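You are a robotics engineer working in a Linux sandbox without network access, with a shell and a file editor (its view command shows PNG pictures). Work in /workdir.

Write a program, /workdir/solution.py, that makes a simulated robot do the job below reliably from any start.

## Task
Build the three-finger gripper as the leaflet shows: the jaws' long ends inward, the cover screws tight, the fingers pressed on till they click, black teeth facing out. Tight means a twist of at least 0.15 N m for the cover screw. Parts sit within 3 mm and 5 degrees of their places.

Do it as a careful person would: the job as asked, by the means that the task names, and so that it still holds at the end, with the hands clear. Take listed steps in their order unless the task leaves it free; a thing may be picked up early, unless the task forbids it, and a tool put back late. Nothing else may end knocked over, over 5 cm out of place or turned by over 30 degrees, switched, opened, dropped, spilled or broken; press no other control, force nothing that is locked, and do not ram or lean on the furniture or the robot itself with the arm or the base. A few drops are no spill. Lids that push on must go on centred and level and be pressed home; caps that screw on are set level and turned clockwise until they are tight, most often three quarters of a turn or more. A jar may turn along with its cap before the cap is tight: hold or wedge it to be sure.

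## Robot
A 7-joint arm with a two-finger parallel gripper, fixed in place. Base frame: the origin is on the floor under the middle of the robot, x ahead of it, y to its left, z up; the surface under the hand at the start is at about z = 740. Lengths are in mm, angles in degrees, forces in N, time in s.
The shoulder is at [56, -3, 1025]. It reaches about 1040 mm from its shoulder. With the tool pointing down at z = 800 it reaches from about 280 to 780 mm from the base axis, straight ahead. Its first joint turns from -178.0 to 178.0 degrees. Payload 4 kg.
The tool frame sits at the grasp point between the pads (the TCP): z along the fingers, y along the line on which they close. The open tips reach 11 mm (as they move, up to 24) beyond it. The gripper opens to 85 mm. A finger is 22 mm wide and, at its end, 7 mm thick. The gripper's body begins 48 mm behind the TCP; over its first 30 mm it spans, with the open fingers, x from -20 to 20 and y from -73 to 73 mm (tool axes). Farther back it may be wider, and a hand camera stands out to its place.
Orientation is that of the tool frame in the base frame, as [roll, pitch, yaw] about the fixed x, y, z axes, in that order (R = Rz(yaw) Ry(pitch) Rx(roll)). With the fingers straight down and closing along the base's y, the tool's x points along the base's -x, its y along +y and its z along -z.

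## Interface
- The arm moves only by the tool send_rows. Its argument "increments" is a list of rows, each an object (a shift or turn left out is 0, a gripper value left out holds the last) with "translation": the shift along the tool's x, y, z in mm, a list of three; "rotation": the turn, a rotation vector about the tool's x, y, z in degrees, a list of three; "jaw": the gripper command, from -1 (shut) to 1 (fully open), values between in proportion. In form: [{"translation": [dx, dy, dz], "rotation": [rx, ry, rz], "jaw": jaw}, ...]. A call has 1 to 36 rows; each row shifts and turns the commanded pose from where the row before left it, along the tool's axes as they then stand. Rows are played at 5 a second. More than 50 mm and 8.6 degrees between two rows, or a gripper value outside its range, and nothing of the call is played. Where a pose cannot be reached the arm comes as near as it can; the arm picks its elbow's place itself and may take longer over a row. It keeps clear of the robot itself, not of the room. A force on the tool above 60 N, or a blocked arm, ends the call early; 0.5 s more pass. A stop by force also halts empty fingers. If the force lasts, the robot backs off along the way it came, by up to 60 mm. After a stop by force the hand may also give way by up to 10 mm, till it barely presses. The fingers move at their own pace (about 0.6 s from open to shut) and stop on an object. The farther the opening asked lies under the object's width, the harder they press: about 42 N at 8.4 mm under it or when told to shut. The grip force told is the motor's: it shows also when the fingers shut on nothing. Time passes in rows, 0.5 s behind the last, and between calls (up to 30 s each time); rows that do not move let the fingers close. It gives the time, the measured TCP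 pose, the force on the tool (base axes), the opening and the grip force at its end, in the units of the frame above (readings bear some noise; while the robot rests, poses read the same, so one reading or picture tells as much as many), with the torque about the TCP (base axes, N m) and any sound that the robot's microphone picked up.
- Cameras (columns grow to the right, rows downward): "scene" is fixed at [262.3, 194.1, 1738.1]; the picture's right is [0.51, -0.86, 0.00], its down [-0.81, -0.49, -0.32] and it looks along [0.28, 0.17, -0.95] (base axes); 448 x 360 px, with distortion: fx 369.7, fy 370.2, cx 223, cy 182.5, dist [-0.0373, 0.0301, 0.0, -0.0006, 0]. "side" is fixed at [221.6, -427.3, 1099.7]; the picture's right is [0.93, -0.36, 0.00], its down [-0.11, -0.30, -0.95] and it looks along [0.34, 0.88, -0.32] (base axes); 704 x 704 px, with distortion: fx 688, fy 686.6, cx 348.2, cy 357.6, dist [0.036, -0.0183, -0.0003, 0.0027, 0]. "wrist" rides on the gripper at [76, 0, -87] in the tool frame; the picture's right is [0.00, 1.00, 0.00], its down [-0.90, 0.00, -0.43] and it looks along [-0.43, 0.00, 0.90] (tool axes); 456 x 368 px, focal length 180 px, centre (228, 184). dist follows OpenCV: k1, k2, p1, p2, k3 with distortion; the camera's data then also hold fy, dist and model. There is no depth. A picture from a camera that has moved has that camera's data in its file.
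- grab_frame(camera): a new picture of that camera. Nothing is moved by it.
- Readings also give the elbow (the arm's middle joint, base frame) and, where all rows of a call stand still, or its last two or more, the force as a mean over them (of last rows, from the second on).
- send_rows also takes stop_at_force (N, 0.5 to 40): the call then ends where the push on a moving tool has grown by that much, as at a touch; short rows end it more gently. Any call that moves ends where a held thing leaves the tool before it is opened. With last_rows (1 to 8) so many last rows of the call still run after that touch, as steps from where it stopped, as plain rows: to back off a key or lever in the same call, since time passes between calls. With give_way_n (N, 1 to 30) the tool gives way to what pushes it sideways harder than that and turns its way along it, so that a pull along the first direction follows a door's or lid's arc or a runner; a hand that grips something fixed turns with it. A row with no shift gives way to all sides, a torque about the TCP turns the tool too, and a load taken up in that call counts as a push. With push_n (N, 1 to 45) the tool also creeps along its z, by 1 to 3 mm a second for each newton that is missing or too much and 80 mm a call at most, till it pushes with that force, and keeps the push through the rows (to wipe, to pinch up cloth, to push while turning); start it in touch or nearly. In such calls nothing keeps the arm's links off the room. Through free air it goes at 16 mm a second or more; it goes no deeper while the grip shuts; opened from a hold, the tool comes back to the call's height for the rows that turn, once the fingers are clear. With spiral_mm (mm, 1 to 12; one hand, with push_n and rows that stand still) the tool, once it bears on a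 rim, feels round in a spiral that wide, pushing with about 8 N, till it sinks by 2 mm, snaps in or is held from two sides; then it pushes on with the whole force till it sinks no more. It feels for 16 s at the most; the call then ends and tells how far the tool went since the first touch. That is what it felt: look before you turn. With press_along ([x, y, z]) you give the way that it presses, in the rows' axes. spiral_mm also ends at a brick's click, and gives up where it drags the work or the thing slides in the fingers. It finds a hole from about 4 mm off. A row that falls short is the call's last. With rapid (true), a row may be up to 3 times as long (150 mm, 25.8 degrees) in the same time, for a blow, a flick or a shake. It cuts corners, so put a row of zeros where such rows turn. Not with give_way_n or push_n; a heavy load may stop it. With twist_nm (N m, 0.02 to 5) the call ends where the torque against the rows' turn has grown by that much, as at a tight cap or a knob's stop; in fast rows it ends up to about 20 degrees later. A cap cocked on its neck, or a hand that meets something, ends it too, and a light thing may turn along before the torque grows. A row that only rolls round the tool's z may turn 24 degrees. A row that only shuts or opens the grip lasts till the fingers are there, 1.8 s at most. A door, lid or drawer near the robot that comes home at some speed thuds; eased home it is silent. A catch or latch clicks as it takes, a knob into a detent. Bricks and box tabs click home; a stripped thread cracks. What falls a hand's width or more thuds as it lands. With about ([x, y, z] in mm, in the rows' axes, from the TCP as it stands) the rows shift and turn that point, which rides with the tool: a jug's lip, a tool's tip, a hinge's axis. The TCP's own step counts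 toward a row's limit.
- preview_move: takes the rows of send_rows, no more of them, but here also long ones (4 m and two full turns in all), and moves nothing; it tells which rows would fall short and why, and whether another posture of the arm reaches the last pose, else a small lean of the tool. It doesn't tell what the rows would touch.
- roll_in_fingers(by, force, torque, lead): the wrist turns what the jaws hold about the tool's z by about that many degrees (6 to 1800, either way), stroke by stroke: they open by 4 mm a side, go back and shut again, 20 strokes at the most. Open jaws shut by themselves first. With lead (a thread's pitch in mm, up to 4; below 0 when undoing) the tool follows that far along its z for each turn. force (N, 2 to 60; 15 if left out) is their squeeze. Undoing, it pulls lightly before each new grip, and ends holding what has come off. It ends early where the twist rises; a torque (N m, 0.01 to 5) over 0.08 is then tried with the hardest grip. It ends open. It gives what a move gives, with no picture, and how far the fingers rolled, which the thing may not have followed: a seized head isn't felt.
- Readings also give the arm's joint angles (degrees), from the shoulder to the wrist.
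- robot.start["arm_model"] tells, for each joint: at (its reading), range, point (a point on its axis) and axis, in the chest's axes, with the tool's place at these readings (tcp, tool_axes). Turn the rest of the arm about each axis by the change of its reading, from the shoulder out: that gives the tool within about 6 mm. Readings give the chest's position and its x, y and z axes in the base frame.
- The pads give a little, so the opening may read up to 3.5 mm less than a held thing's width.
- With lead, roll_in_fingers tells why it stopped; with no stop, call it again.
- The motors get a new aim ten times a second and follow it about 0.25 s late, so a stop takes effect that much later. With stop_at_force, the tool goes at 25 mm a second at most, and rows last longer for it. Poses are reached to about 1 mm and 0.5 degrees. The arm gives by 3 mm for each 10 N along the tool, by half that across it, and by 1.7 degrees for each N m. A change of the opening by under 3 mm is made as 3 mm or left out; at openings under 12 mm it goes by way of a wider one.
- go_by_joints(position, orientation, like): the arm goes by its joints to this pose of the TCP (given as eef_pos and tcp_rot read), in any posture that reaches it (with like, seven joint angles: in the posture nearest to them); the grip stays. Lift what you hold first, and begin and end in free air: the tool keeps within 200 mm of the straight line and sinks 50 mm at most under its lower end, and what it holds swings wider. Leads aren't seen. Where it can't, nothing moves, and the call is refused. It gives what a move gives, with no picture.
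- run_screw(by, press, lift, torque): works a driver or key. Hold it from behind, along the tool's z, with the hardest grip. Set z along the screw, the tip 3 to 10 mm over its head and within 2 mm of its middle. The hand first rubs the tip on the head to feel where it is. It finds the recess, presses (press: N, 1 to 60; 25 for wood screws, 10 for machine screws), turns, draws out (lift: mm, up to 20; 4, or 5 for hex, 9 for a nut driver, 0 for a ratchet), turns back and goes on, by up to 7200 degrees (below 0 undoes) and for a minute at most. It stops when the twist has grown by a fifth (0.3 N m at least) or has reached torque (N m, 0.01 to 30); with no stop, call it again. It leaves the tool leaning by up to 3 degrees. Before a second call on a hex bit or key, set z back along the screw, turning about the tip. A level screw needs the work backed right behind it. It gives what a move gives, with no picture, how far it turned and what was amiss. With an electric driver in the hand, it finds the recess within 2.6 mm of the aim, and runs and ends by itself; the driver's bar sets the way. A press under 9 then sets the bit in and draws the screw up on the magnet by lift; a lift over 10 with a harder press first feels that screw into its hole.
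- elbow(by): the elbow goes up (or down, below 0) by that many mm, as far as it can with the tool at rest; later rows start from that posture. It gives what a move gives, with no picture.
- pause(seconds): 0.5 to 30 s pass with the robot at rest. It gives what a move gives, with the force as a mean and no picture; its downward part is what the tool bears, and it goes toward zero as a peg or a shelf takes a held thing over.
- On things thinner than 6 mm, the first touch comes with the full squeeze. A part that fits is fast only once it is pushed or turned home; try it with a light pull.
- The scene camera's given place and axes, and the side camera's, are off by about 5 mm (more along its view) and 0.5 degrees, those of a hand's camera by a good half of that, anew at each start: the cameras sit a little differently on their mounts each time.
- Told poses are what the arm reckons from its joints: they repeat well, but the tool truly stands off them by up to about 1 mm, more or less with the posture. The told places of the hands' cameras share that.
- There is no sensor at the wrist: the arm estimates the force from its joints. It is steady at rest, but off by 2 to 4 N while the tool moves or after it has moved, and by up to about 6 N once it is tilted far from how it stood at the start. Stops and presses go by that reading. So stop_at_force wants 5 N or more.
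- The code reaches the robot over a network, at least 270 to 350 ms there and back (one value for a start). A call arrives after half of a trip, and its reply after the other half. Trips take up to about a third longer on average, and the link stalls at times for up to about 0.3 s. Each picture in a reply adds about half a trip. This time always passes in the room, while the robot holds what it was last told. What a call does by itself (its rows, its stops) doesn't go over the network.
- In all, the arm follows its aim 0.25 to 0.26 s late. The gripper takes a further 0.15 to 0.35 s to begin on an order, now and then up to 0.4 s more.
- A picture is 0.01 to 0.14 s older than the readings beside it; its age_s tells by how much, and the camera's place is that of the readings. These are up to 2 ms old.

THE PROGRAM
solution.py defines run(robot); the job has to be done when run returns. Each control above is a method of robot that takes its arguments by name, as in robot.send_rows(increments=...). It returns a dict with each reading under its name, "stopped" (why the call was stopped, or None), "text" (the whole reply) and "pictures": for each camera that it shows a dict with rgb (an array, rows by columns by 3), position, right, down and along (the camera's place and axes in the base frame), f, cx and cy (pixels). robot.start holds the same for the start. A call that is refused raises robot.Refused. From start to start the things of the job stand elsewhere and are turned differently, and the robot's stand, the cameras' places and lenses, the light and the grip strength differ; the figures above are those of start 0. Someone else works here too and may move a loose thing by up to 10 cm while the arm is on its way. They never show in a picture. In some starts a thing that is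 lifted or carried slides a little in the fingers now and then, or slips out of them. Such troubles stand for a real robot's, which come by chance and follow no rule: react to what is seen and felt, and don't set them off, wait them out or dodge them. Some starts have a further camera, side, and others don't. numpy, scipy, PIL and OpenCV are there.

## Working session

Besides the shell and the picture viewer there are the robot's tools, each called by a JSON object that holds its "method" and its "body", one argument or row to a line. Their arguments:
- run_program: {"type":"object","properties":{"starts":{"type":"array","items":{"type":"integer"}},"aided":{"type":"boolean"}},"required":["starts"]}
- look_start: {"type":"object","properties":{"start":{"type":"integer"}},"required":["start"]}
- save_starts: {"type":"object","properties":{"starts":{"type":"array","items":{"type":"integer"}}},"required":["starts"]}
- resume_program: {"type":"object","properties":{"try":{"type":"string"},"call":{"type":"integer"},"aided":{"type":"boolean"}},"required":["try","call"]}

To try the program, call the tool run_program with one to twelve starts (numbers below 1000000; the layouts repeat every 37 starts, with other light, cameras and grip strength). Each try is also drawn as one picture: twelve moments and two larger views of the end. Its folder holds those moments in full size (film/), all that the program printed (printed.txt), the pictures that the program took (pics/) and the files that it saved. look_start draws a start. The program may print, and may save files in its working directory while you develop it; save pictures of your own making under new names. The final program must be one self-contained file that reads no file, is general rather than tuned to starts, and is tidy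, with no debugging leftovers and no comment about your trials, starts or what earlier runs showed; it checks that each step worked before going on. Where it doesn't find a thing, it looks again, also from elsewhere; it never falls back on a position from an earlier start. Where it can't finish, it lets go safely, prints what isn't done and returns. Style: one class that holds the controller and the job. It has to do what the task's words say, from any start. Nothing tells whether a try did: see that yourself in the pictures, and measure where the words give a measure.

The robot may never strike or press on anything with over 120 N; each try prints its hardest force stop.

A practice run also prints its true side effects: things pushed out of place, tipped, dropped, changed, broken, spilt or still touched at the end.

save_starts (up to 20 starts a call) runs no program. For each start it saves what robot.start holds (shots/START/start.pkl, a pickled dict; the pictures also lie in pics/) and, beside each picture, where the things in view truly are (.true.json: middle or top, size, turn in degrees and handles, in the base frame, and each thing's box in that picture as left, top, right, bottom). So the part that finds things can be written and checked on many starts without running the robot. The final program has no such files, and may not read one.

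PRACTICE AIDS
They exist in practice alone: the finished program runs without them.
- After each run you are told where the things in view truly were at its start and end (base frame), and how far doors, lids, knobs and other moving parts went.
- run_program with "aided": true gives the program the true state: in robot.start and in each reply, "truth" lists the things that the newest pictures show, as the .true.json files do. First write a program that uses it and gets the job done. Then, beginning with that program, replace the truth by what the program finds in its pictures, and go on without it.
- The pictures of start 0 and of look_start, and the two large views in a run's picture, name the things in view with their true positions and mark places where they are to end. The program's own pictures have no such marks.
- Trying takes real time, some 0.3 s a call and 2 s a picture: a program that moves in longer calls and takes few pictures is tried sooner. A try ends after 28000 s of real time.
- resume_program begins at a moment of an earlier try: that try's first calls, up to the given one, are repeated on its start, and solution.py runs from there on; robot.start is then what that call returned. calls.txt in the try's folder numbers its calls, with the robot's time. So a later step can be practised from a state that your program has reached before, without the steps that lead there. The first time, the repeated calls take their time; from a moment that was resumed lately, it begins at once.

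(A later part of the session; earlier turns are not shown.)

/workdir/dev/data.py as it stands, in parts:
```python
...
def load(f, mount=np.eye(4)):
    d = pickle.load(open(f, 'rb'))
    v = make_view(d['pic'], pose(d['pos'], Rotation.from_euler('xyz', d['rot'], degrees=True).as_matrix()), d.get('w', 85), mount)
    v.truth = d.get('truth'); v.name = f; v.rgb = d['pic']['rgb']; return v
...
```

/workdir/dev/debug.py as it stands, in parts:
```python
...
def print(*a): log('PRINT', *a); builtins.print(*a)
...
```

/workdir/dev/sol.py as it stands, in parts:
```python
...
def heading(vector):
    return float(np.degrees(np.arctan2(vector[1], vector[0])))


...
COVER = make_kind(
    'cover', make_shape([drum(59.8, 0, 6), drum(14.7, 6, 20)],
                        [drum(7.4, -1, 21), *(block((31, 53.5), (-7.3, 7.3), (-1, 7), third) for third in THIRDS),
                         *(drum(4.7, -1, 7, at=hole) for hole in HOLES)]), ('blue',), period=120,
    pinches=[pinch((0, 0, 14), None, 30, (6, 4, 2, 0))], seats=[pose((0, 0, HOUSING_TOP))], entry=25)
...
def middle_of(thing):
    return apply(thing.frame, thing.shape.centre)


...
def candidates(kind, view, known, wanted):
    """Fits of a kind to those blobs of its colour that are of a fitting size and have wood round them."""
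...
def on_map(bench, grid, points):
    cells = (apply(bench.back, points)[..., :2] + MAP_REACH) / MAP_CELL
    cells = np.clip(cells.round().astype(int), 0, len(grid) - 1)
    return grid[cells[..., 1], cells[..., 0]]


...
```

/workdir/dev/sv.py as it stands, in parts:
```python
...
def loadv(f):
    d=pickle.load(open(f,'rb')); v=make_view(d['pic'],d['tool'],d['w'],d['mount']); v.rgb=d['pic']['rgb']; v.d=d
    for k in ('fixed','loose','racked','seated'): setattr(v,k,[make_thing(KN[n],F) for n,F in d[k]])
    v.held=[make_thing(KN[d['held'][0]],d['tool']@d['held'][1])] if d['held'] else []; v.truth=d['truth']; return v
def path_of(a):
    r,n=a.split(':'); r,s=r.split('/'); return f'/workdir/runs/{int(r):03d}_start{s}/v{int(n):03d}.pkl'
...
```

```bash
cd /workdir && cat src/70_job*
```

```text
# ---------------------------------------------------------------- the controller and the job

class GripperBuilder:
    """Moves the arm, keeps track of the parts and builds the gripper. A step that goes wrong raises RuntimeError."""

    def __init__(self, robot):
        self.robot = robot
        self.mount = np.eye(4)
        self.housing = self.bench = self.held = self.last_place = None
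        self.fixed, self.racked, self.loose, self.seated, self.tight = [], [], [], [], []
        self.squeeze = WIDEST
        self.note(robot.start)
        self.camera = inverse(self.tool) @ make_view(robot.start['pictures']['wrist'], self.tool, WIDEST, self.mount).told

    # ------------------------------------------------------------ moving

    def note(self, reply):
        """Takes in the readings of a reply, and gives why the call was stopped, if it was."""
        self.reply, self.opening = reply, reply['grip_width']
        self.tool = pose(reply['eef_pos'], Rotation.from_euler('xyz', reply['tcp_rot'], degrees=True).as_matrix())
        if self.held and self.opening < self.squeeze + 2:
            self.held, self.last_place = None, self.tool[:3, 3]
            raise RuntimeError('the part slipped out of the fingers')
        return reply.get('stopped')

    def send(self, rows, **options):
        for first in range(0, len(rows), 36):
            stopped = self.note(self.robot.send_rows(increments=rows[first:first + 36], **options))
            if stopped:
                return stopped
        return None

    def move(self, goal, stride, **options):
        return self.send(rows_through(self.tool, path(self.tool, goal, stride)) + [{}], **options)

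    def set_opening(self, width):
        if abs(width - self.squeeze) > 0.5:
            self.squeeze = width
            self.send([{'jaw': float(np.clip(2 * width / WIDEST - 1, -1, 1))}, {}])

    def bodies(self):
        return [*self.fixed, *self.racked, *self.seated, *self.loose]

    def clear_heights(self, tools):
        hand = fingers_shape(round(self.opening), round(self.opening))
        points = [hand.corners, hand.points[::8], WRIST.points[::4]]
        if self.held:
            points.append(apply(self.held.grip, np.vstack([self.held.shape.corners, self.held.shape.points[::8]])))
        return clear_heights(tools, np.vstack(points), self.bodies(), self.bench)

    def above(self, tool, least=45):
        return raised(tool, max(least, self.clear_heights([tool])[0] - tool[2, 3]))

    def travel(self, goal):
        """Goes over everything in the way to a pose in free air."""
        for _ in range(3):
            poses = [self.tool, *route(self.tool, goal)]
            steps = np.arange(len(poses))
            heights = (self.clear_heights(poses) - 20 * np.maximum(np.abs(steps[:, None] - steps) - 1, 0)).max(1)
            poses = [raised(step, max(0, height - step[2, 3])) for step, height in zip(poses, heights)]
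            poses = [*path(self.tool, poses[0], 15), *poses[1:]]
            poses += path(poses[-1], goal, 20)
            stopped = self.send(rows_through(self.tool, poses) + [{}])
            if stopped and 'force' in stopped:
                raise RuntimeError('the arm met something on its way')
            if abs(wrap(self.reply['joint angles'][2], 180)) > 25:
                self.note(self.robot.elbow(by=300))
            miss = inverse(self.tool) @ goal
            if np.linalg.norm(miss[:3, 3]) < 6 and np.linalg.norm(turn_vector(miss)) < 3:
                return
        raise RuntimeError('the arm does not reach a pose')

    def lower(self, goal, force=8):
        """Goes straight down to a pose in ever shorter steps, each from the measured pose; false if it is stopped."""
        for height, stride in ((14, 8), (4, 4), (0, 1.5)):
            if self.tool[2, 3] > goal[2, 3] + height + 1 or not height:
                if self.move(raised(goal, height), stride, stop_at_force=force + stride):
                    return False
        return True

    def rise(self):
        self.move(self.above(self.tool, 25), 15)

    def viewpoint(self, point, away, twist, lean=12):
        """A pose within reach from which the camera looks at a point from this far."""
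        options = []
        for share in (1, 0.6, 0.3, 0):
            for more in (0, 12, 24, -12):
                tool = tool_pose((0, 0, 0), heading(point) + share * twist, lean + more)
                tool = self.above(shifted(tool, point - apply(tool @ self.camera, (0, 0, away))), 0)
                options.append((strain(tool) + 2 * (1 - share) + abs(more) / 24, tool))
        return min(options, key=lambda option: option[0])[1]

    # ------------------------------------------------------------ seeing

    def look(self):
        self.send([{}])
        return make_view(self.robot.grab_frame(camera='wrist')['pictures']['wrist'], self.tool, self.opening, self.mount)

    def look_from(self, tool):
        self.travel(tool)
        return self.look()

    def wanting(self, kind):
        return kind.count - sum(thing.kind is kind for thing in self.seated)

    def at_hand(self, kind):
        return [thing for thing in [*self.loose, *self.racked] if thing.kind is kind]

    def observe(self, view, reach=340):
        """Brings the loose parts within some reach of the camera up to date, and gives those that it shows."""
        def wanted(point):
            return (np.linalg.norm(point - view.frame[:3, 3]) < reach
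                    and (not self.bench or on_map(self.bench, self.bench.border, point) > -15))

        def match(thing):
            return match_silhouette(view, thing.shape, thing.frame, evidence(thing.kind, view, known), 2)[:2]

        known = [*self.fixed, *self.seated, *self.racked]
        kinds = [kind for kind in LOOSE if self.wanting(kind)] + [SCREW] * (len(self.racked) < self.wanting(SCREW))
        for thing in self.loose[:]:
            likeness, in_view = match(thing)
            if thing.kind not in kinds or (wanted(middle_of(thing)) and in_view > 0.7 and likeness < 0.25):
                self.loose.remove(thing)
        shown = []
        for thing in find(kinds, view, known, wanted):
            rivals = [other for other in self.loose if overlap(other, thing)]
            if all(thing.score - other.score + 0.1 > (thing.away - other.away) / 1500 or match(other)[0] < thing.match - 0.2
                   for other in rivals):
                self.loose = [other for other in self.loose if not any(other is rival for rival in rivals)] + [thing]
                shown.append(thing)
        for screw in self.racked:
            if wanted(middle_of(screw)):
                fit = self.refit(screw, view, (1.5, 1.5, 0.1, 0.1))
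                if fit.support > 0.4 and fit.length > 30:
                    screw.frame = fit.frame
                    shown.append(screw)
        return shown

    def refit(self, thing, view, spread):
        """Fits a thing's shift and its turn about the upright to a picture, with all the others in the way."""
        def place(values, _):
            return moved(thing.frame, np.array([*values[:3], 0, 0, values[3]]))

        blockers = [body for body in self.bodies() if body is not thing]
        if self.held:
            blockers.append(Record(shape=self.held.shape, frame=self.tool @ self.held.grip))
        fit = fit_edges(thing.shape, [view], place, spread, (3.5, 2.5, 1.5, 1.5), blockers)
        fit.frame = place(fit.values, 0)
        return fit

    def find_housing(self):
        scene = self.robot.start['pictures']['scene']
        eye, along = np.array(scene['position']), np.array(scene['along'])
        ahead = heading(eye + along * (TABLE - eye[2]) / along[2])
        first = from_polar(ahead, *OVERVIEW)
        try:
            self.note(self.robot.go_by_joints(
                position=first[:3, 3].tolist(), like=joints_for(first).tolist(),
                orientation=Rotation.from_matrix(first[:3, :3]).as_euler('xyz', degrees=True).tolist()))
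        except self.robot.Refused:
            pass
        for offset in (0, 20, -20, -45, 45, 70, -70):
            view = self.look_from(from_polar(ahead + offset, *OVERVIEW))
            found = find([HOUSING], view, [], lambda point: np.hypot(*point[:2]) < 900)
            if found and found[0].score > 0.58:
                return found[0]
        raise RuntimeError('the housing is not to be seen')

    def survey(self):
        """Finds the housing, learns on it how the camera sits, and then finds the rack, the parts and the bare bench."""
        housing = self.find_housing()
        self.fixed = [housing]
        top = apply(housing.frame, (0, 0, 60))
        views = [self.look_from(self.viewpoint(top, *way))
                 for way in ((190, -100, 0), (230, -35, 25), (185, 35, -10), (195, 100, 15))]
        self.mount, housing.frame, support = max((calibrate(HOUSING.shape, housing.frame @ spin(angle), views)
                                                  for angle in range(0, 360, 90)), key=lambda result: result[2])
        if support < 0.45:
            raise RuntimeError('the housing does not look as it should')
        for view in views:
            view.frame = view.told @ self.mount
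        views += [self.look_from(from_polar(heading(top) + offset, *OVERVIEW)) for offset in (-50, -25, 0, 25, 50)]
        self.housing, rack = housing, self.find_rack(views, housing)
        self.fixed = [housing, Record(shape=FITTINGS, frame=housing.frame), rack]
        self.racked = [make_thing(SCREW, rack.frame @ slot) for slot in RACK_SLOTS]
        self.bench = map_bench(views, self.fixed, housing)
        for view in views:
            self.observe(view, 650)
        self.bench = map_bench(views, self.bodies(), housing)

    @staticmethod
    def find_rack(views, housing):
        fits = []
        for view in views[4:]:
            for rack in find([RACK], view, [housing], lambda point: np.linalg.norm(point - housing.frame[:3, 3]) < 450):
                def place(values, _):
                    return moved(rack.frame, np.array([*values[:2], 0, 0, 0, values[2]]))

                fit = fit_edges(RACK.shape, views, place, (3, 3, 2), blockers=[housing])
                fits.append((fit.support, make_thing(RACK, place(fit.values, 0))))
        if not fits:
            raise RuntimeError('the rack with the screws is not to be seen')
        return max(fits, key=lambda fit: fit[0])[1]

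    def search(self, kind):
        """Looks for a part round the place where it was last, then over the whole bench."""
        self.set_opening(WIDEST)
        middle = self.housing.frame[:3, 3]
        near = middle if self.last_place is None else self.last_place * (1, 1, 0) + (0, 0, TABLE)
        close = [(near, 300, 0), (near, 260, 80), (near, 260, -80)]
        close += [(apply(self.housing.frame @ spin(angle), (130, 0, 0)), 300, 0) for angle in range(0, 360, 90)]
        views = [lambda way=way: self.viewpoint(*way) for way in close]
        views += [lambda offset=offset: from_polar(heading(middle) + offset, *OVERVIEW) for offset in range(-60, 61, 20)]
        for view in views:
            self.observe(self.look_from(view()), 650)
            if self.at_hand(kind):
                return
        raise RuntimeError(f'no {kind.name} is to be seen')

    # ------------------------------------------------------------ taking and putting down

    def plan_for(self, thing, moves):
        """Straight to a seat if that can be done; else upright onto a bare spot; else there as it lies."""
        kind, bodies = thing.kind, [body for body in self.bodies() if body is not thing]
        seats = [self.housing.frame @ seat for seat in kind.seats]
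        seats = [seat for seat in seats if not any(other.kind is kind and np.linalg.norm((other.frame - seat)[:2, 3]) < 15
                                                   for other in self.seated)]
        spot = free_spot(middle_of(thing), bodies, self.bench)
        stages = [([(0, raised(frame, kind.drop)) for seat in seats for frame in look_alikes(kind, seat)], 9, 0),
                  (standing_goals(thing, spot), 32, 5 + moves), (lying_goals(thing, spot), 32, 16 + 6 * moves)]
        plans = []
        for goals, easy_lean, detour in stages:
            if all(plan.price > detour + 1 for plan in plans):
                plan = plan_move(thing, goals, easy_lean, bodies, self.bench, self.tool)
                if plan:
                    plan.final, plan.price = not detour, plan.price + detour
                    plans.append(plan)
        return min(plans, key=lambda plan: plan.price, default=None)

    def approach(self, kind, moves):
        """Hovers over the part of a kind that is best to take, checks it from there, and gives the plan for it."""
        shown, tries = [], 0
        while tries < 7:
            if not self.at_hand(kind):
                self.search(kind)
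            plans = list(filter(None, (self.plan_for(thing, moves) for thing in self.at_hand(kind))))
            if not plans:
                raise RuntimeError(f'there is no way to take the {kind.name}')
            plan = min(plans, key=lambda plan: plan.price)
            self.last_place, hover = middle_of(plan.thing), self.above(plan.pick)
            miss = inverse(self.tool) @ hover
            there = np.linalg.norm(miss[:3, 3]) < 25 and np.linalg.norm(turn_vector(miss)) < 25
            if any(plan.thing is thing for thing in shown) and (there or tries > 1):
                self.travel(hover)
                return plan
            if there and tries:
                hover = self.viewpoint(self.last_place, 220, (70, -70, 0)[tries % 3])
            self.travel(hover)
            self.set_opening(plan.opening)
            shown, tries = self.observe(self.look()), tries + 1
        raise RuntimeError(f'the {kind.name} is not where it was seen')

    def pick(self, plan):
        thing, width = plan.thing, plan.hold.width
        self.set_opening(plan.opening)
        thing.score = 0
        if not self.lower(plan.pick) and self.tool[2, 3] > plan.pick[2, 3] + 1.5:
            raise RuntimeError(f'the fingers met something over the {thing.kind.name}')
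        grip = shifted(plan.grip, (inverse(self.tool) @ plan.pick)[:3, 3] * (1, 0, 1))
        self.set_opening(max(width - 10, 0))
        if not -4.5 < self.opening - width < 2:
            self.racked = [other for other in self.racked if other is not thing or self.opening > width]
            self.set_opening(plan.opening)
            raise RuntimeError(f'the fingers did not close on the {thing.kind.name}')
        self.loose = [other for other in self.loose if other is not thing]
        self.racked = [other for other in self.racked if other is not thing]
        self.held = Record(kind=thing.kind, shape=thing.shape, grip=grip, hold=plan.hold)
        self.fit_grip(self.look(), (1.5, 1, 0.3, 0.3, 0.7, 3 if plan.hold.axis is None else 0.7))

    def fit_grip(self, view, spread, slides=(0,)):
        """Fits the held part's place between the fingers, after it may have slid down by one of some lengths."""
        fits = []
        for slide in slides:
            frame = raised(self.tool @ self.held.grip, -slide)
            pivot = pose(apply(frame, self.held.hold.point), self.tool[:3, :3])

            def place(values, _):
                return pivot @ pose(values[:3], values[3:]) @ inverse(pivot) @ frame

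            fit = fit_edges(self.held.shape, [view], place, spread, (3.5, 2.5, 1.5, 1.5))
            fits.append((fit.support - (0.03 if slide else 0), inverse(self.tool) @ place(fit.values, 0)))
        support, grip = max(fits, key=lambda fit: fit[0])
        if support > 0.3:
            self.held.grip = grip
        return support

    def check_grip(self):
        view = self.look()
        if self.fit_grip(view, (0.4, 0.4, 1, 0.3, 2, 0.5), (0, 3, 6, 9, 12)) < 0.3:
            raise RuntimeError(f'the {self.held.kind.name} has shifted in the fingers')
        return view

    def let_go(self, opening):
        """Eases the push off, opens the fingers and rises; gives the part as it was left."""
        thing = make_thing(self.held.kind, self.tool @ self.held.grip, 0)
        self.held, self.last_place = None, middle_of(thing)
        if self.reply['ft_force'][2] > 8:
            self.move(raised(self.tool, 0.3 * (self.reply['ft_force'][2] - 5)), 3)
        self.set_opening(opening)
        self.move(raised(self.tool, 25), 6)
        return thing

    def set_down(self, goal, opening):
        self.travel(self.above(goal @ inverse(self.held.grip)))
        self.check_grip()
        self.lower(raised(goal, -1.5) @ inverse(self.held.grip), 5)
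        self.loose.append(self.let_go(opening))
        self.rise()

    # ------------------------------------------------------------ building

    def push(self, force, **options):
        down = self.tool[:3, :3].T @ UPRIGHT
        self.send([{}] * 8, push_n=force, press_along=down.tolist(), **options)

    def insert(self, plan):
        kind = self.held.kind
        local = inverse(self.housing.frame) @ plan.goal
        self.travel(self.above(plan.goal @ inverse(self.held.grip), kind.entry - kind.drop + 12))
        view = self.check_grip()
        goal = self.refit(self.housing, view, (0.7, 0.7, 0.1, 0.2)).frame @ local
        target = goal @ inverse(self.held.grip)
        self.lower(raised(target, kind.entry - kind.drop + 2))
        for stride, height in ((1.5, max(kind.entry - kind.drop - 7, 0)), (2.5, 0 if kind.drop else -2)):
            if self.move(raised(target, height), stride, stop_at_force=7):
                break
        if self.tool[2, 3] > target[2, 3] + 1.5 + 5 * (kind is FINGER):
            self.push(10, spiral_mm=4)
        if kind is FINGER:
            self.push(32)
        if self.tool[2, 3] > target[2, 3] + 2:
            raise RuntimeError(f'the {kind.name} does not go home')
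        thing = self.let_go(plan.release)
        thing.frame = raised(self.housing.frame @ local, -kind.drop)
        self.seated.append(thing)
        self.rise()
        if kind.drop and abs(self.feel(thing, 21)) > 2:
            raise RuntimeError(f'the {kind.name} did not sink home')

    def upright_over(self, thing, opening, depth):
        """The easiest upright pose with the finger tips this far under a thing's top."""
        tips = apply(thing.frame, (0, 0, thing.shape.high[2] - depth + tip_length(opening)))
        return min((tool_pose(tips, heading(tips) + twist) for twist in range(-90, 91, 30)), key=strain)

    def feel(self, thing, opening):
        """Presses lightly on a seated thing, and gives how much higher it stands than it should."""
        tool = self.upright_over(thing, opening, 0)
        self.travel(self.above(tool, 20))
        self.set_opening(opening)
        if self.lower(raised(tool, 2), 6):
            self.move(raised(tool, -5), 1, stop_at_force=6)
        height = self.tool[2, 3] - tool[2, 3]
        self.rise()
        return height

    def install(self, kind):
        for moves in range(5):
            plan = self.approach(kind, moves)
            self.pick(plan)
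            if plan.final:
                return self.insert(plan)
            self.set_down(plan.goal, plan.release)
        raise RuntimeError(f'the {kind.name} does not come to stand upright')

    def tighten(self, screw):
        tool = self.upright_over(screw, 13, 6.5)
        self.travel(self.above(tool, 25))
        self.set_opening(21)
        tool = shifted(tool, (self.refit(screw, self.look(), (1, 1, 0.1, 0.1)).values[:3]) * (1, 1, 0))
        if not self.lower(tool):
            raise RuntimeError('the fingers met something over a screw')
        lowest = tool[2, 3] - SCREW_TRAVEL + 2 * SCREW_PITCH
        for _ in range(7):
            self.move(pose((*self.tool[:2, 3], max(self.tool[2, 3], lowest)), self.tool[:3, :3]), 2)
            stopped = self.note(self.robot.roll_in_fingers(by=720, force=15, torque=TIGHT, lead=SCREW_PITCH))
            self.squeeze = self.opening
            if stopped and 'torque' in stopped:
                break
        else:
            raise RuntimeError('a screw does not come tight')
        self.rise()
        home = make_thing(SCREW, raised(screw.frame, -SCREW_TRAVEL))
        if self.feel(home, 0) > 1.5:
            raise RuntimeError('a screw is stuck before its head is down')
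        screw.frame = home.frame
        self.tight.append(screw)

    def recover(self):
        """Puts a held part down on a bare spot, and lifts the open hand clear."""
        if self.held:
            self.rise()
            thing = make_thing(self.held.kind, self.tool @ self.held.grip)
            spot = free_spot(middle_of(thing), self.bodies(), self.bench)
            turned = spin(heading(spot) - heading(middle_of(thing))) @ thing.frame
            lowest = apply(turned, thing.shape.corners)[:, 2].min()
            goal = shifted(turned, spot - (*apply(turned, thing.shape.centre)[:2], lowest))
            self.travel(self.above(goal @ inverse(self.held.grip)))
            self.lower(raised(goal, -2) @ inverse(self.held.grip), 5)
            self.loose.append(self.let_go(min(self.opening + 14, WIDEST)))
        self.rise()

    def persist(self, step, *arguments):
        """Takes a step, and takes it again after a setback."""
        for _ in range(8):
            try:
                self.recover() if self.held or _ else None
                return step(*arguments)
            except (RuntimeError, self.robot.Refused) as setback:
                reason = setback
                print(f'Setback: {reason}.')
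        raise RuntimeError(reason)

    def build(self):
        self.persist(self.survey)
        for kind in ORDER:
            while self.wanting(kind):
                self.persist(self.install, kind)
            if kind is SCREW:
                for screw in [thing for thing in self.seated if thing.kind is SCREW]:
                    self.persist(self.tighten, screw)

    def run(self):
        try:
            self.build()
        except RuntimeError as reason:
            print(f'Gave up: {reason}.')
        try:
            self.recover()
            self.move(raised(self.tool, 80), 25)
        except (RuntimeError, self.robot.Refused) as reason:
            print(f'The hand could not withdraw as planned: {reason}.')
        missing = [f'{self.wanting(kind)} {kind.name} not fitted' for kind in ORDER if self.wanting(kind)]
        missing += [f'{SCREW.count - len(self.tight)} screw not tight'] * (len(self.tight) < SCREW.count)
        print('Not done: ' + ', '.join(missing) + '.' if missing else 'The gripper is built.')


def run(robot):
    GripperBuilder(robot).run()
```

```bash
cd /workdir && cat dev/debug.py dev/skip.py dev/full.py dev/build.py dev/sv.py; ls dev runs
```

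```text
import pickle, time, traceback, builtins
np.set_printoptions(precision=1, suppress=True, linewidth=200)
_log = open('log.txt', 'w')
def log(*a): _log.write(' '.join(map(str, a)) + '\n'); _log.flush()
def print(*a): log('PRINT', *a); builtins.print(*a)
class Spy:
    def __init__(s, robot): s.r = robot; s.start = robot.start; s.Refused = robot.Refused; s.n = 0; s.truth = None; s.pic = None
    def __getattr__(s, name):
        def call(**kw):
            s.n += 1
            try: r = getattr(s.r, name)(**kw)
            except s.Refused as e: log('REFUSED', name, e); raise
            if r.get('truth'): s.truth = r['truth']
            if name == 'grab_frame': s.pic = r['pictures']['wrist']; return r
            t = pose(r['eef_pos'], Rotation.from_euler('xyz', r['tcp_rot'], degrees=True).as_matrix())
            rows = kw.get('increments', [])
            extra = {k: v for k, v in r.items() if k not in ('stopped', 'text', 't', 'eef_pos', 'tcp_rot', 'ft_force', 'wrist_torque', 'grip_width', 'gripper_force', 'joint angles', 'elbow', "joints allow a turn about the tool's z of", 'chest position', 'chest axes', 'pictures', 'truth')}
            log(f"   #{s.n} t{r['t']:.0f} {name[:4]}{len(rows)}", {k: v for k, v in kw.items() if k not in ('increments', 'press_along', 'like', 'position', 'orientation')} or '', np.array(r['eef_pos']), polar(t)[3:], 'F', np.array(r['ft_force']), 'w', r['grip_width'], 'q', np.array(r['joint angles']).round()[[2, 3, 5, 6]], r.get('stopped') or '', extra or '')
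            return r
        return call
def brief(x): return f"{x.kind.name}@{middle_of(x)} y{heading(x.frame[:3, 0]):.0f} tilt{np.degrees(np.arccos(np.clip(x.frame[2, 2], -1, 1))):.0f}"
class Debug(GripperBuilder):
    shots = 0
    def truly(s, kind, point):
        word = kind.name.split()[-1]; T = [t for t in (s.robot.truth or []) if t['name'].split()[-1] == word]
        if not T: return 'no truth'
        t = min(T, key=lambda t: np.linalg.norm(np.subtract(t['centre'], point))); return f"true {t['centre']} y{t['yaw']} tilt{t['tilt']} err{np.subtract(point, t['centre'])}"
    def look(s):
        v = super().look(); s.shots += 1; v.number = s.shots
        pack = lambda L: [(x.kind.name, x.frame) for x in L if hasattr(x, 'kind')]
        pickle.dump(dict(pic=s.robot.pic, tool=s.tool, w=s.opening, mount=s.mount, truth=s.robot.truth, fixed=pack(s.fixed), loose=pack(s.loose), racked=pack(s.racked), seated=pack(s.seated), held=s.held and (s.held.kind.name, s.held.grip), call=s.robot.n), open(f'v{s.shots:03d}.pkl', 'wb'))
        log('  look', s.shots); return v
    def observe(s, view, reach=340):
        t = time.process_time(); shown = super().observe(view, reach)
        log(f'  observe {view.number} {time.process_time() - t:.1f}s', [f'{x.kind.name[:4]} {x.score:.2f}' for x in shown], 'loose', len(s.loose)); return shown
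    def refit(s, thing, view, spread):
        f = super().refit(thing, view, spread); log('  refit', thing.kind.name, f.values, f'sup {f.support:.2f} len {f.length:.0f}'); return f
    def fit_grip(s, view, *a):
        old = s.held.grip; r = super().fit_grip(view, *a); x = make_thing(s.held.kind, s.tool @ s.held.grip); p = s.held.hold.point
        log(f'  grip sup {r:.2f} shift', apply(s.held.grip, p) - apply(old, p), 'turn', turn_vector(s.held.grip @ inverse(old)), brief(x), s.truly(x.kind, middle_of(x))); return r
    def survey(s):
        super().survey(); log('SURVEY housing', s.housing.frame[:3, 3], heading(s.housing.frame[:3, 0]), 'mount', s.mount[:3, 3], turn_vector(s.mount), 'rack', (inverse(s.housing.frame) @ s.fixed[2].frame)[:3, 3])
        for x in s.loose: log('   ', brief(x), f'{x.score:.2f} {x.away:.0f}')
        pickle.dump(vars(s.bench), open('bench.dat', 'wb'))
    def pick(s, p):
        log(f'PICK {brief(p.thing)} score {p.thing.score:.2f} final {p.final} price {p.price:.1f} w{p.hold.width}/{p.opening}/{p.release} pick', polar(p.pick), 'place', polar(p.goal @ inverse(p.grip)), s.truly(p.thing.kind, middle_of(p.thing))); return super().pick(p)
    def insert(s, p): log('INSERT', s.held.kind.name, p.goal[:3, 3], 'tool', (p.goal @ inverse(s.held.grip))[:3, 3]); return super().insert(p)
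    def set_down(s, *a): log('SET DOWN'); return super().set_down(*a)
    def search(s, k): log('SEARCH', k.name); return super().search(k)
    def recover(s): log('RECOVER'); return super().recover()
    def feel(s, x, *a): h = super().feel(x, *a); log('FEEL', x.kind.name, round(h, 1)); return h
    def tighten(s, x):
        log('TIGHTEN')
        if SKIP: return s.tight.append(x)
        return super().tighten(x)
def run(robot):
    g = Debug(Spy(robot))
    try: g.run()
    except Exception: log(traceback.format_exc()); builtins.print(traceback.format_exc()[-500:])
    log('CPU', time.process_time())
SKIP = True
SKIP = False
import sys, glob
parts = sorted(glob.glob('/workdir/src/*.py'))
text = '\n\n'.join(open(p).read().rstrip('\n') + '\n' for p in parts)
open('/workdir/dev/sol.py', 'w').write(text)
for tail in sys.argv[1:]: text += '\n\n' + open(tail).read()
open('/workdir/solution.py', 'w').write(text)
print(text.count('\n'), 'lines')
"""sv.py cols scale [c<box>] run:shot ... : saved looks with the beliefs drawn in"""
from data import *
KN={k.name:k for k in ORDER+[HOUSING,RACK]}
def loadv(f):
    d=pickle.load(open(f,'rb')); v=make_view(d['pic'],d['tool'],d['w'],d['mount']); v.rgb=d['pic']['rgb']; v.d=d
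    for k in ('fixed','loose','racked','seated'): setattr(v,k,[make_thing(KN[n],F) for n,F in d[k]])
    v.held=[make_thing(KN[d['held'][0]],d['tool']@d['held'][1])] if d['held'] else []; v.truth=d['truth']; return v
def path_of(a):
    r,n=a.split(':'); r,s=r.split('/'); return f'/workdir/runs/{int(r):03d}_start{s}/v{int(n):03d}.pkl'
if __name__=='__main__':
    ims=[]; box=None; plain=False; sc=float(sys.argv[2])
    for a in sys.argv[3:]:
        if a[0]=='c': box=int(a[1:]); continue
        if a=='plain': plain=True; continue
        v=loadv(path_of(a)); B=[] if plain else v.held+v.fixed+v.loose+v.racked+v.seated
        im=overlay(v,B,3)
        if box: im=im[3*max(0,190-box//2):3*(190+box//2),3*(228-box//2):3*(228+box//2)]
        ims.append(label(cv2.resize(im,None,fx=sc/3,fy=sc/3,interpolation=cv2.INTER_AREA),a))
    tile(ims,int(sys.argv[1]))
dev:
build.py
cal.pkl
col.pkl
collect.py
data.py
debug.py
det.pkl
full.py
geo.py
kin.py
lib0.py
m1.py
m2.py
m3.py
mosaic.py
mosaic2.py
p1.py
p2.py
prof.py
reach.py
show.py
skip.py
sol.py
stats.py
sv.py
t1.py
t2.py
t3.py
t4.py
t5.py
t6.py
t7.py
t8.py
t9.py
tile.py
vis0.py

runs:
002_start1
004_start0
005_start0
006_start0
007_start0
008_start0
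009_start19
010_start19
011_start0
012_start0
013_start1
013_start25
013_start28
014_start0
014_start11
014_start13
014_start14
014_start16
014_start17
014_start19
014_start3
014_start4
014_start6
014_start7
014_start8
015_start1
016_start0
016_start10
016_start19
016_start4
```

```bash
cd /workdir/dev && cat data.py && cat > d1.py <<'E'
from sv import *
b=Record(**pickle.load(open('/workdir/runs/016_start19/bench.dat','rb')))
for n in (8,41):
    v=loadv(path_of(f'16/19:{n}'))
    T=[t for t in v.truth if 'cover' in t['name']]; print(T)
    p=np.array(T[0]['centre']); print('border',on_map(b,b.border,p),'dist',np.linalg.norm(p-v.frame[:3,3]))
    for x in candidates(COVER,v,v.fixed,lambda p:True): print(middle_of(x),x.score,x.match,x.support,x.in_view,heading(x.frame[:3,0]))
cv2.imwrite('/workdir/view/a.png',np.hstack([np.clip(b.border+128,0,255),np.clip(b.clutter+128,0,255)]).astype(np.uint8))
E
OMP_NUM_THREADS=1 python3 d1.py
```

```text
import sys, glob, pickle, os
sys.path.insert(0, '/workdir/dev')
from sol import *
np.set_printoptions(precision=2, suppress=True, linewidth=170)
RUNS = sorted(glob.glob('/workdir/runs/013_*') + glob.glob('/workdir/runs/014_*'))
def load(f, mount=np.eye(4)):
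    d = pickle.load(open(f, 'rb'))
    v = make_view(d['pic'], pose(d['pos'], Rotation.from_euler('xyz', d['rot'], degrees=True).as_matrix()), d.get('w', 85), mount)
    v.truth = d.get('truth'); v.name = f; v.rgb = d['pic']['rgb']; return v
def overlay(v, bodies, sc=4, box=None, at=None, blockers=None):
    im = cv2.resize(v.rgb[:, :, ::-1], None, fx=sc, fy=sc, interpolation=cv2.INTER_CUBIC); allp = []
    for b in bodies:
        p, d = seen_edges(v, b.shape, b.frame, [o for o in (bodies if blockers is None else blockers) if o is not b]); px = project(v, apply(b.frame, p)); allp.append(px)
        for q in (px + 0.5) * sc - 0.5: cv2.circle(im, tuple(np.round(q * 8).astype(int)), 6 if sc > 2 else 3, (0, 255, 0), -1, cv2.LINE_AA, 3)
    if box is None: return im
    c = project(v, apply(bodies[0].frame, bodies[0].shape.centre) if at is None else np.array(at, float)).astype(int)
    lo = np.clip(c - box // 2, 0, np.array(v.size[::-1]) - box); hi = lo + box
    return im[lo[1]*sc:hi[1]*sc, lo[0]*sc:hi[0]*sc].copy()
def tile(ims, cols, out='/workdir/view/a.png'):
    h = max(i.shape[0] for i in ims); w = max(i.shape[1] for i in ims)
    ims = [np.pad(i, ((0, h - i.shape[0]), (0, w - i.shape[1]), (0, 0))) for i in ims]
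    while len(ims) % cols: ims.append(np.zeros_like(ims[0]))
    cv2.imwrite(out, np.vstack([np.hstack(ims[i:i+cols]) for i in range(0, len(ims), cols)]))
def label(im, text): cv2.putText(im, text, (3, 13), 0, 0.42, (0, 0, 255), 1); return im
[{'name': 'gripper cover', 'centre': [652.0, 561.0, 750.0], 'size': [120.0, 120.0, 20.0], 'yaw': 140.0, 'tilt': 0, 'foot_top_z': [740.0, 760.0]}, {'name': 'cover screw', 'centre': [700.0, 42.0, 773.0], 'size': [13.0, 13.0, 22.0], 'yaw': -90.0, 'tilt': 0, 'foot_top_z': [762.0, 784.0]}, {'name': 'cover screw', 'centre': [700.0, 6.0, 773.0], 'size': [13.0, 13.0, 22.0], 'yaw': -90.0, 'tilt': 0, 'foot_top_z': [762.0, 784.0]}, {'name': 'cover screw', 'centre': [700.0, -30.0, 773.0], 'size': [13.0, 13.0, 22.0], 'yaw': -90.0, 'tilt': 0, 'foot_top_z': [762.0, 784.0]}]
border -39.05124837953327 dist 560.4692752946163
[648.84 562.14 750.  ] 0.73879707 0.8413997 0.6361943754900005 1.0 107.3028012104483
[{'name': 'gripper cover', 'centre': [652.0, 561.0, 750.0], 'size': [120.0, 120.0, 20.0], 'yaw': 140.0, 'tilt': 0, 'foot_top_z': [740.0, 760.0]}, {'name': 'cover screw', 'centre': [700.0, 42.0, 773.0], 'size': [13.0, 13.0, 22.0], 'yaw': -90.0, 'tilt': 0, 'foot_top_z': [762.0, 784.0]}, {'name': 'cover screw', 'centre': [700.0, 6.0, 773.0], 'size': [13.0, 13.0, 22.0], 'yaw': -90.0, 'tilt': 0, 'foot_top_z': [762.0, 784.0]}, {'name': 'cover screw', 'centre': [700.0, -30.0, 773.0], 'size': [13.0, 13.0, 22.0], 'yaw': -90.0, 'tilt': 0, 'foot_top_z': [762.0, 784.0]}]
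border -39.05124837953327 dist 341.65622089765304
[650.41 562.07 750.  ] 0.8220284 0.8841441 0.7599127178967223 1.0 109.09714927072537
```

```bash
cd /workdir && grep -n "PICK jaw" -A28 runs/016_start0/log.txt | cut -c1-260 | head -90
```

```text
237:PICK jaw@[462.  225.4 757. ] y-91 tilt0 score 0.84 final True price 0.2 w12/24/24 pick [ 25.3 511.1 781.8  64.1  -0.    0. ] place [ 25.4 613.3 839.9  34.6  -0.    0. ] true [462.0, 225.0, 757.0] y-91.0 tilt0 err[0.  0.4 0. ]
238-   #153 t300 send5 {'stop_at_force': 16} [460.9 218.5 796.1] [64.1 -0.2 -0.3] F [-1.5 -0.9  0.1] w 24.0 q [ -7. 103.  38.  54.]  
239-   #154 t301 send4 {'stop_at_force': 12} [462.4 218.7 785.4] [63.9  0.1 -0. ] F [-0.8  0.5  0.9] w 24.0 q [ -7. 103.  37.  54.]  
240-   #155 t303 send4 {'stop_at_force': 9.5} [461.7 218.5 782.1] [64.4  0.1 -0. ] F [-1.4  0.   0.2] w 24.0 q [ -7. 103.  36.  54.]  
241-   #156 t304 send2  [461.7 218.6 782.1] [64.4  0.1 -0. ] F [-1.4  0.   0.2] w 2.0 q [ -7. 103.  36.  54.]  {'mean force': [-1.42, 0.0, 0.24]}
242-   #157 t306 send2  [461.7 218.6 782.2] [64.4  0.1 -0. ] F [-1.4  0.   0.2] w 24.0 q [ -7. 103.  36.  54.]  {'mean force': [-1.42, -0.01, 0.25]}
243-PRINT Setback: the fingers did not close on the jaw.
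244-RECOVER
245-   #158 t308 send4  [461.3 218.5 812.2] [64.4  0.1 -0. ] F [-2.2  0.4 -1. ] w 24.0 q [ -8. 102.  41.  54.]  
246-   #159 t310 send4  [462.2 219.1 827. ] [63.8  0.1 -0. ] F [-0.7 -0.7 -0.7] w 24.0 q [ -8. 102.  43.  54.]  {'mean force': [-0.92, -0.66, -0.4]}
247-   #160 t311 send1  [462.1 219.1 826.9] [63.8  0.1 -0. ] F [-0.7 -0.6 -0.7] w 24.0 q [ -8. 102.  43.  54.]  {'mean force': [-0.72, -0.67, -0.67]}
248-  look 27
249-Traceback (most recent call last):
250-  File "solution.py", line 1373, in run
251-    try: g.run()
252-         ~~~~~^^
253-  File "solution.py", line 1296, in run
254-    self.build()
255-    ~~~~~~~~~~^^
256-  File "solution.py", line 1289, in build
257-    self.persist(self.install, kind)
258-    ~~~~~~~~~~~~^^^^^^^^^^^^^^^^^^^^
259-  File "solution.py", line 1279, in persist
260-    return step(*arguments)
261-  File "solution.py", line 1230, in install
262-    plan = self.approach(kind, moves)
263-  File "solution.py", line 1122, in approach
264-    shown, tries = self.observe(self.look()), tries + 1
265-                   ~~~~~~~~~~~~^^^^^^^^^^^^^
```

View /workdir/view/a.png

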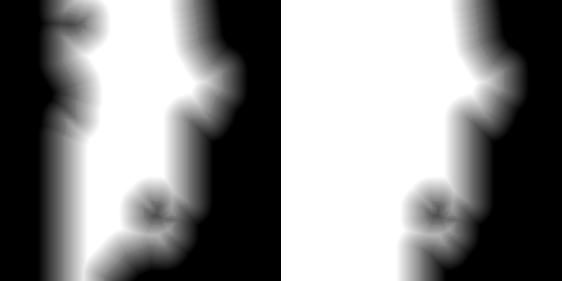

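```bash
cd /workdir && grep -n "cover" runs/016_start10/log.txt | cut -c1-250; grep -n "PICK cover" -B6 runs/016_start10/log.txt | grep look
```

```text
75:    cover@[604.1 364.4 750. ] y73 tilt0 0.81 462
312:PICK cover@[605.6 364.7 750. ] y105 tilt0 score 0.83 final True price 1.2 w30/42/42 pick [ 31.  703.  773.2  14.2  -0.    0. ] place [ 18.9 605.5 845.2  41.1  -0.    0. ] true [606.0, 365.0, 750.0] y100.0 tilt0 err[-0.4 -0.3  0. ]
319:  grip sup 0.76 shift [0.6 0.1 0.1] turn [-0.  -0.2 -0. ] cover@[605.9 365.3 750.1] y-134 tilt0 true [606.0, 365.0, 750.0] y100.0 tilt0 err[-0.1  0.3  0.1]
320:INSERT cover [574.7 200.1 812. ] tool [572.4 196.4 845.5]
324:  grip sup 0.70 shift [-0.3 -0.2  0.1] turn [ 0.  -0.2  0. ] cover@[574.5 200.3 857.5] y-120 tilt0 true [575.0, 200.0, 858.0] y114.0 tilt0 err[-0.5  0.3 -0.5]
331:PRINT Setback: the cover does not go home.
351:PICK cover@[409.1 368.7 750. ] y15 tilt0 score 0.83 final True price 1.0 w30/42/42 pick [ 41.8 547.3 773.2  33.1  -0.    0. ] place [ 18.9 605.5 845.2  41.1  -0.    0. ] true [409.0, 368.0, 750.0] y135.0 tilt0 err[0.1 0.7 0. ]
358:  grip sup 0.76 shift [-0.2  0.1 -0.1] turn [-0.1 -0.5 -0.1] cover@[409.2 368.5 750.2] y-105 tilt0 true [410.0, 368.0, 750.0] y135.0 tilt0 err[-0.8  0.5  0.2]
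359:INSERT cover [574.7 200.1 812. ] tool [572.7 196.7 845.6]
363:  grip sup 0.68 shift [ 0.1  0.  -0.2] turn [-0.1 -0.1 -0. ] cover@[573.5 199.4 859.8] y-120 tilt0 true [573.0, 199.0, 860.0] y120.0 tilt1 err[ 0.5  0.4 -0.2]
370:PRINT Setback: the cover does not go home.
378:SEARCH cover
393:PICK cover@[408.5 367.8 750. ] y-6 tilt0 score 0.81 final True price 0.9 w30/42/42 pick [ 41.9 545.8 773.2  11.7  -0.    0. ] place [ 18.9 605.5 845.2  41.1  -0.    0. ] true [409.0, 367.0, 750.0] y144.0 tilt0 err[-0.5  0.8  0. ]
400:  grip sup 0.75 shift [-0.   0.3  0.1] turn [-0.2 -0.3  0. ] cover@[408.8 367.8 750.3] y-126 tilt0 true [409.0, 367.0, 750.0] y144.0 tilt0 err[-0.2  0.8  0.3]
401:INSERT cover [574.7 200.1 812. ] tool [572.4 196.5 845.1]
406:SEARCH cover
421:PICK cover@[409.3 367.2 750. ] y-6 tilt0 score 0.84 final True price 0.9 w30/42/42 pick [ 41.8 546.  773.2  12.   -0.    0. ] place [ 18.9 605.5 845.2  41.1  -0.    0. ] true [410.0, 367.0, 750.0] y143.0 tilt0 err[-0.7  0.2  0. ]
428:  grip sup 0.75 shift [0.1 0.4 0.2] turn [-0.2 -0.1  0.7] cover@[409.5 367.3 750.1] y-126 tilt0 true [409.0, 367.0, 750.0] y143.0 tilt0 err[0.5 0.3 0.1]
429:INSERT cover [574.7 200.1 812. ] tool [572.1 196.2 844.8]
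433:  grip sup 0.74 shift [-0.  -0.2  0.4] turn [-0.  -0.1  0.1] cover@[573.6 199.4 859.3] y-120 tilt0 true [573.0, 199.0, 859.0] y150.0 tilt1 err[0.6 0.4 0.3]
308-  look 34
348-  look 38
390-  look 42
418-  look 45
```

```bash
cd /workdir/dev && OMP_NUM_THREADS=1 python3 sv.py 2 2 c260 16/10:34 16/10:38 16/10:35 16/10:36
```

```text
(no output)
```

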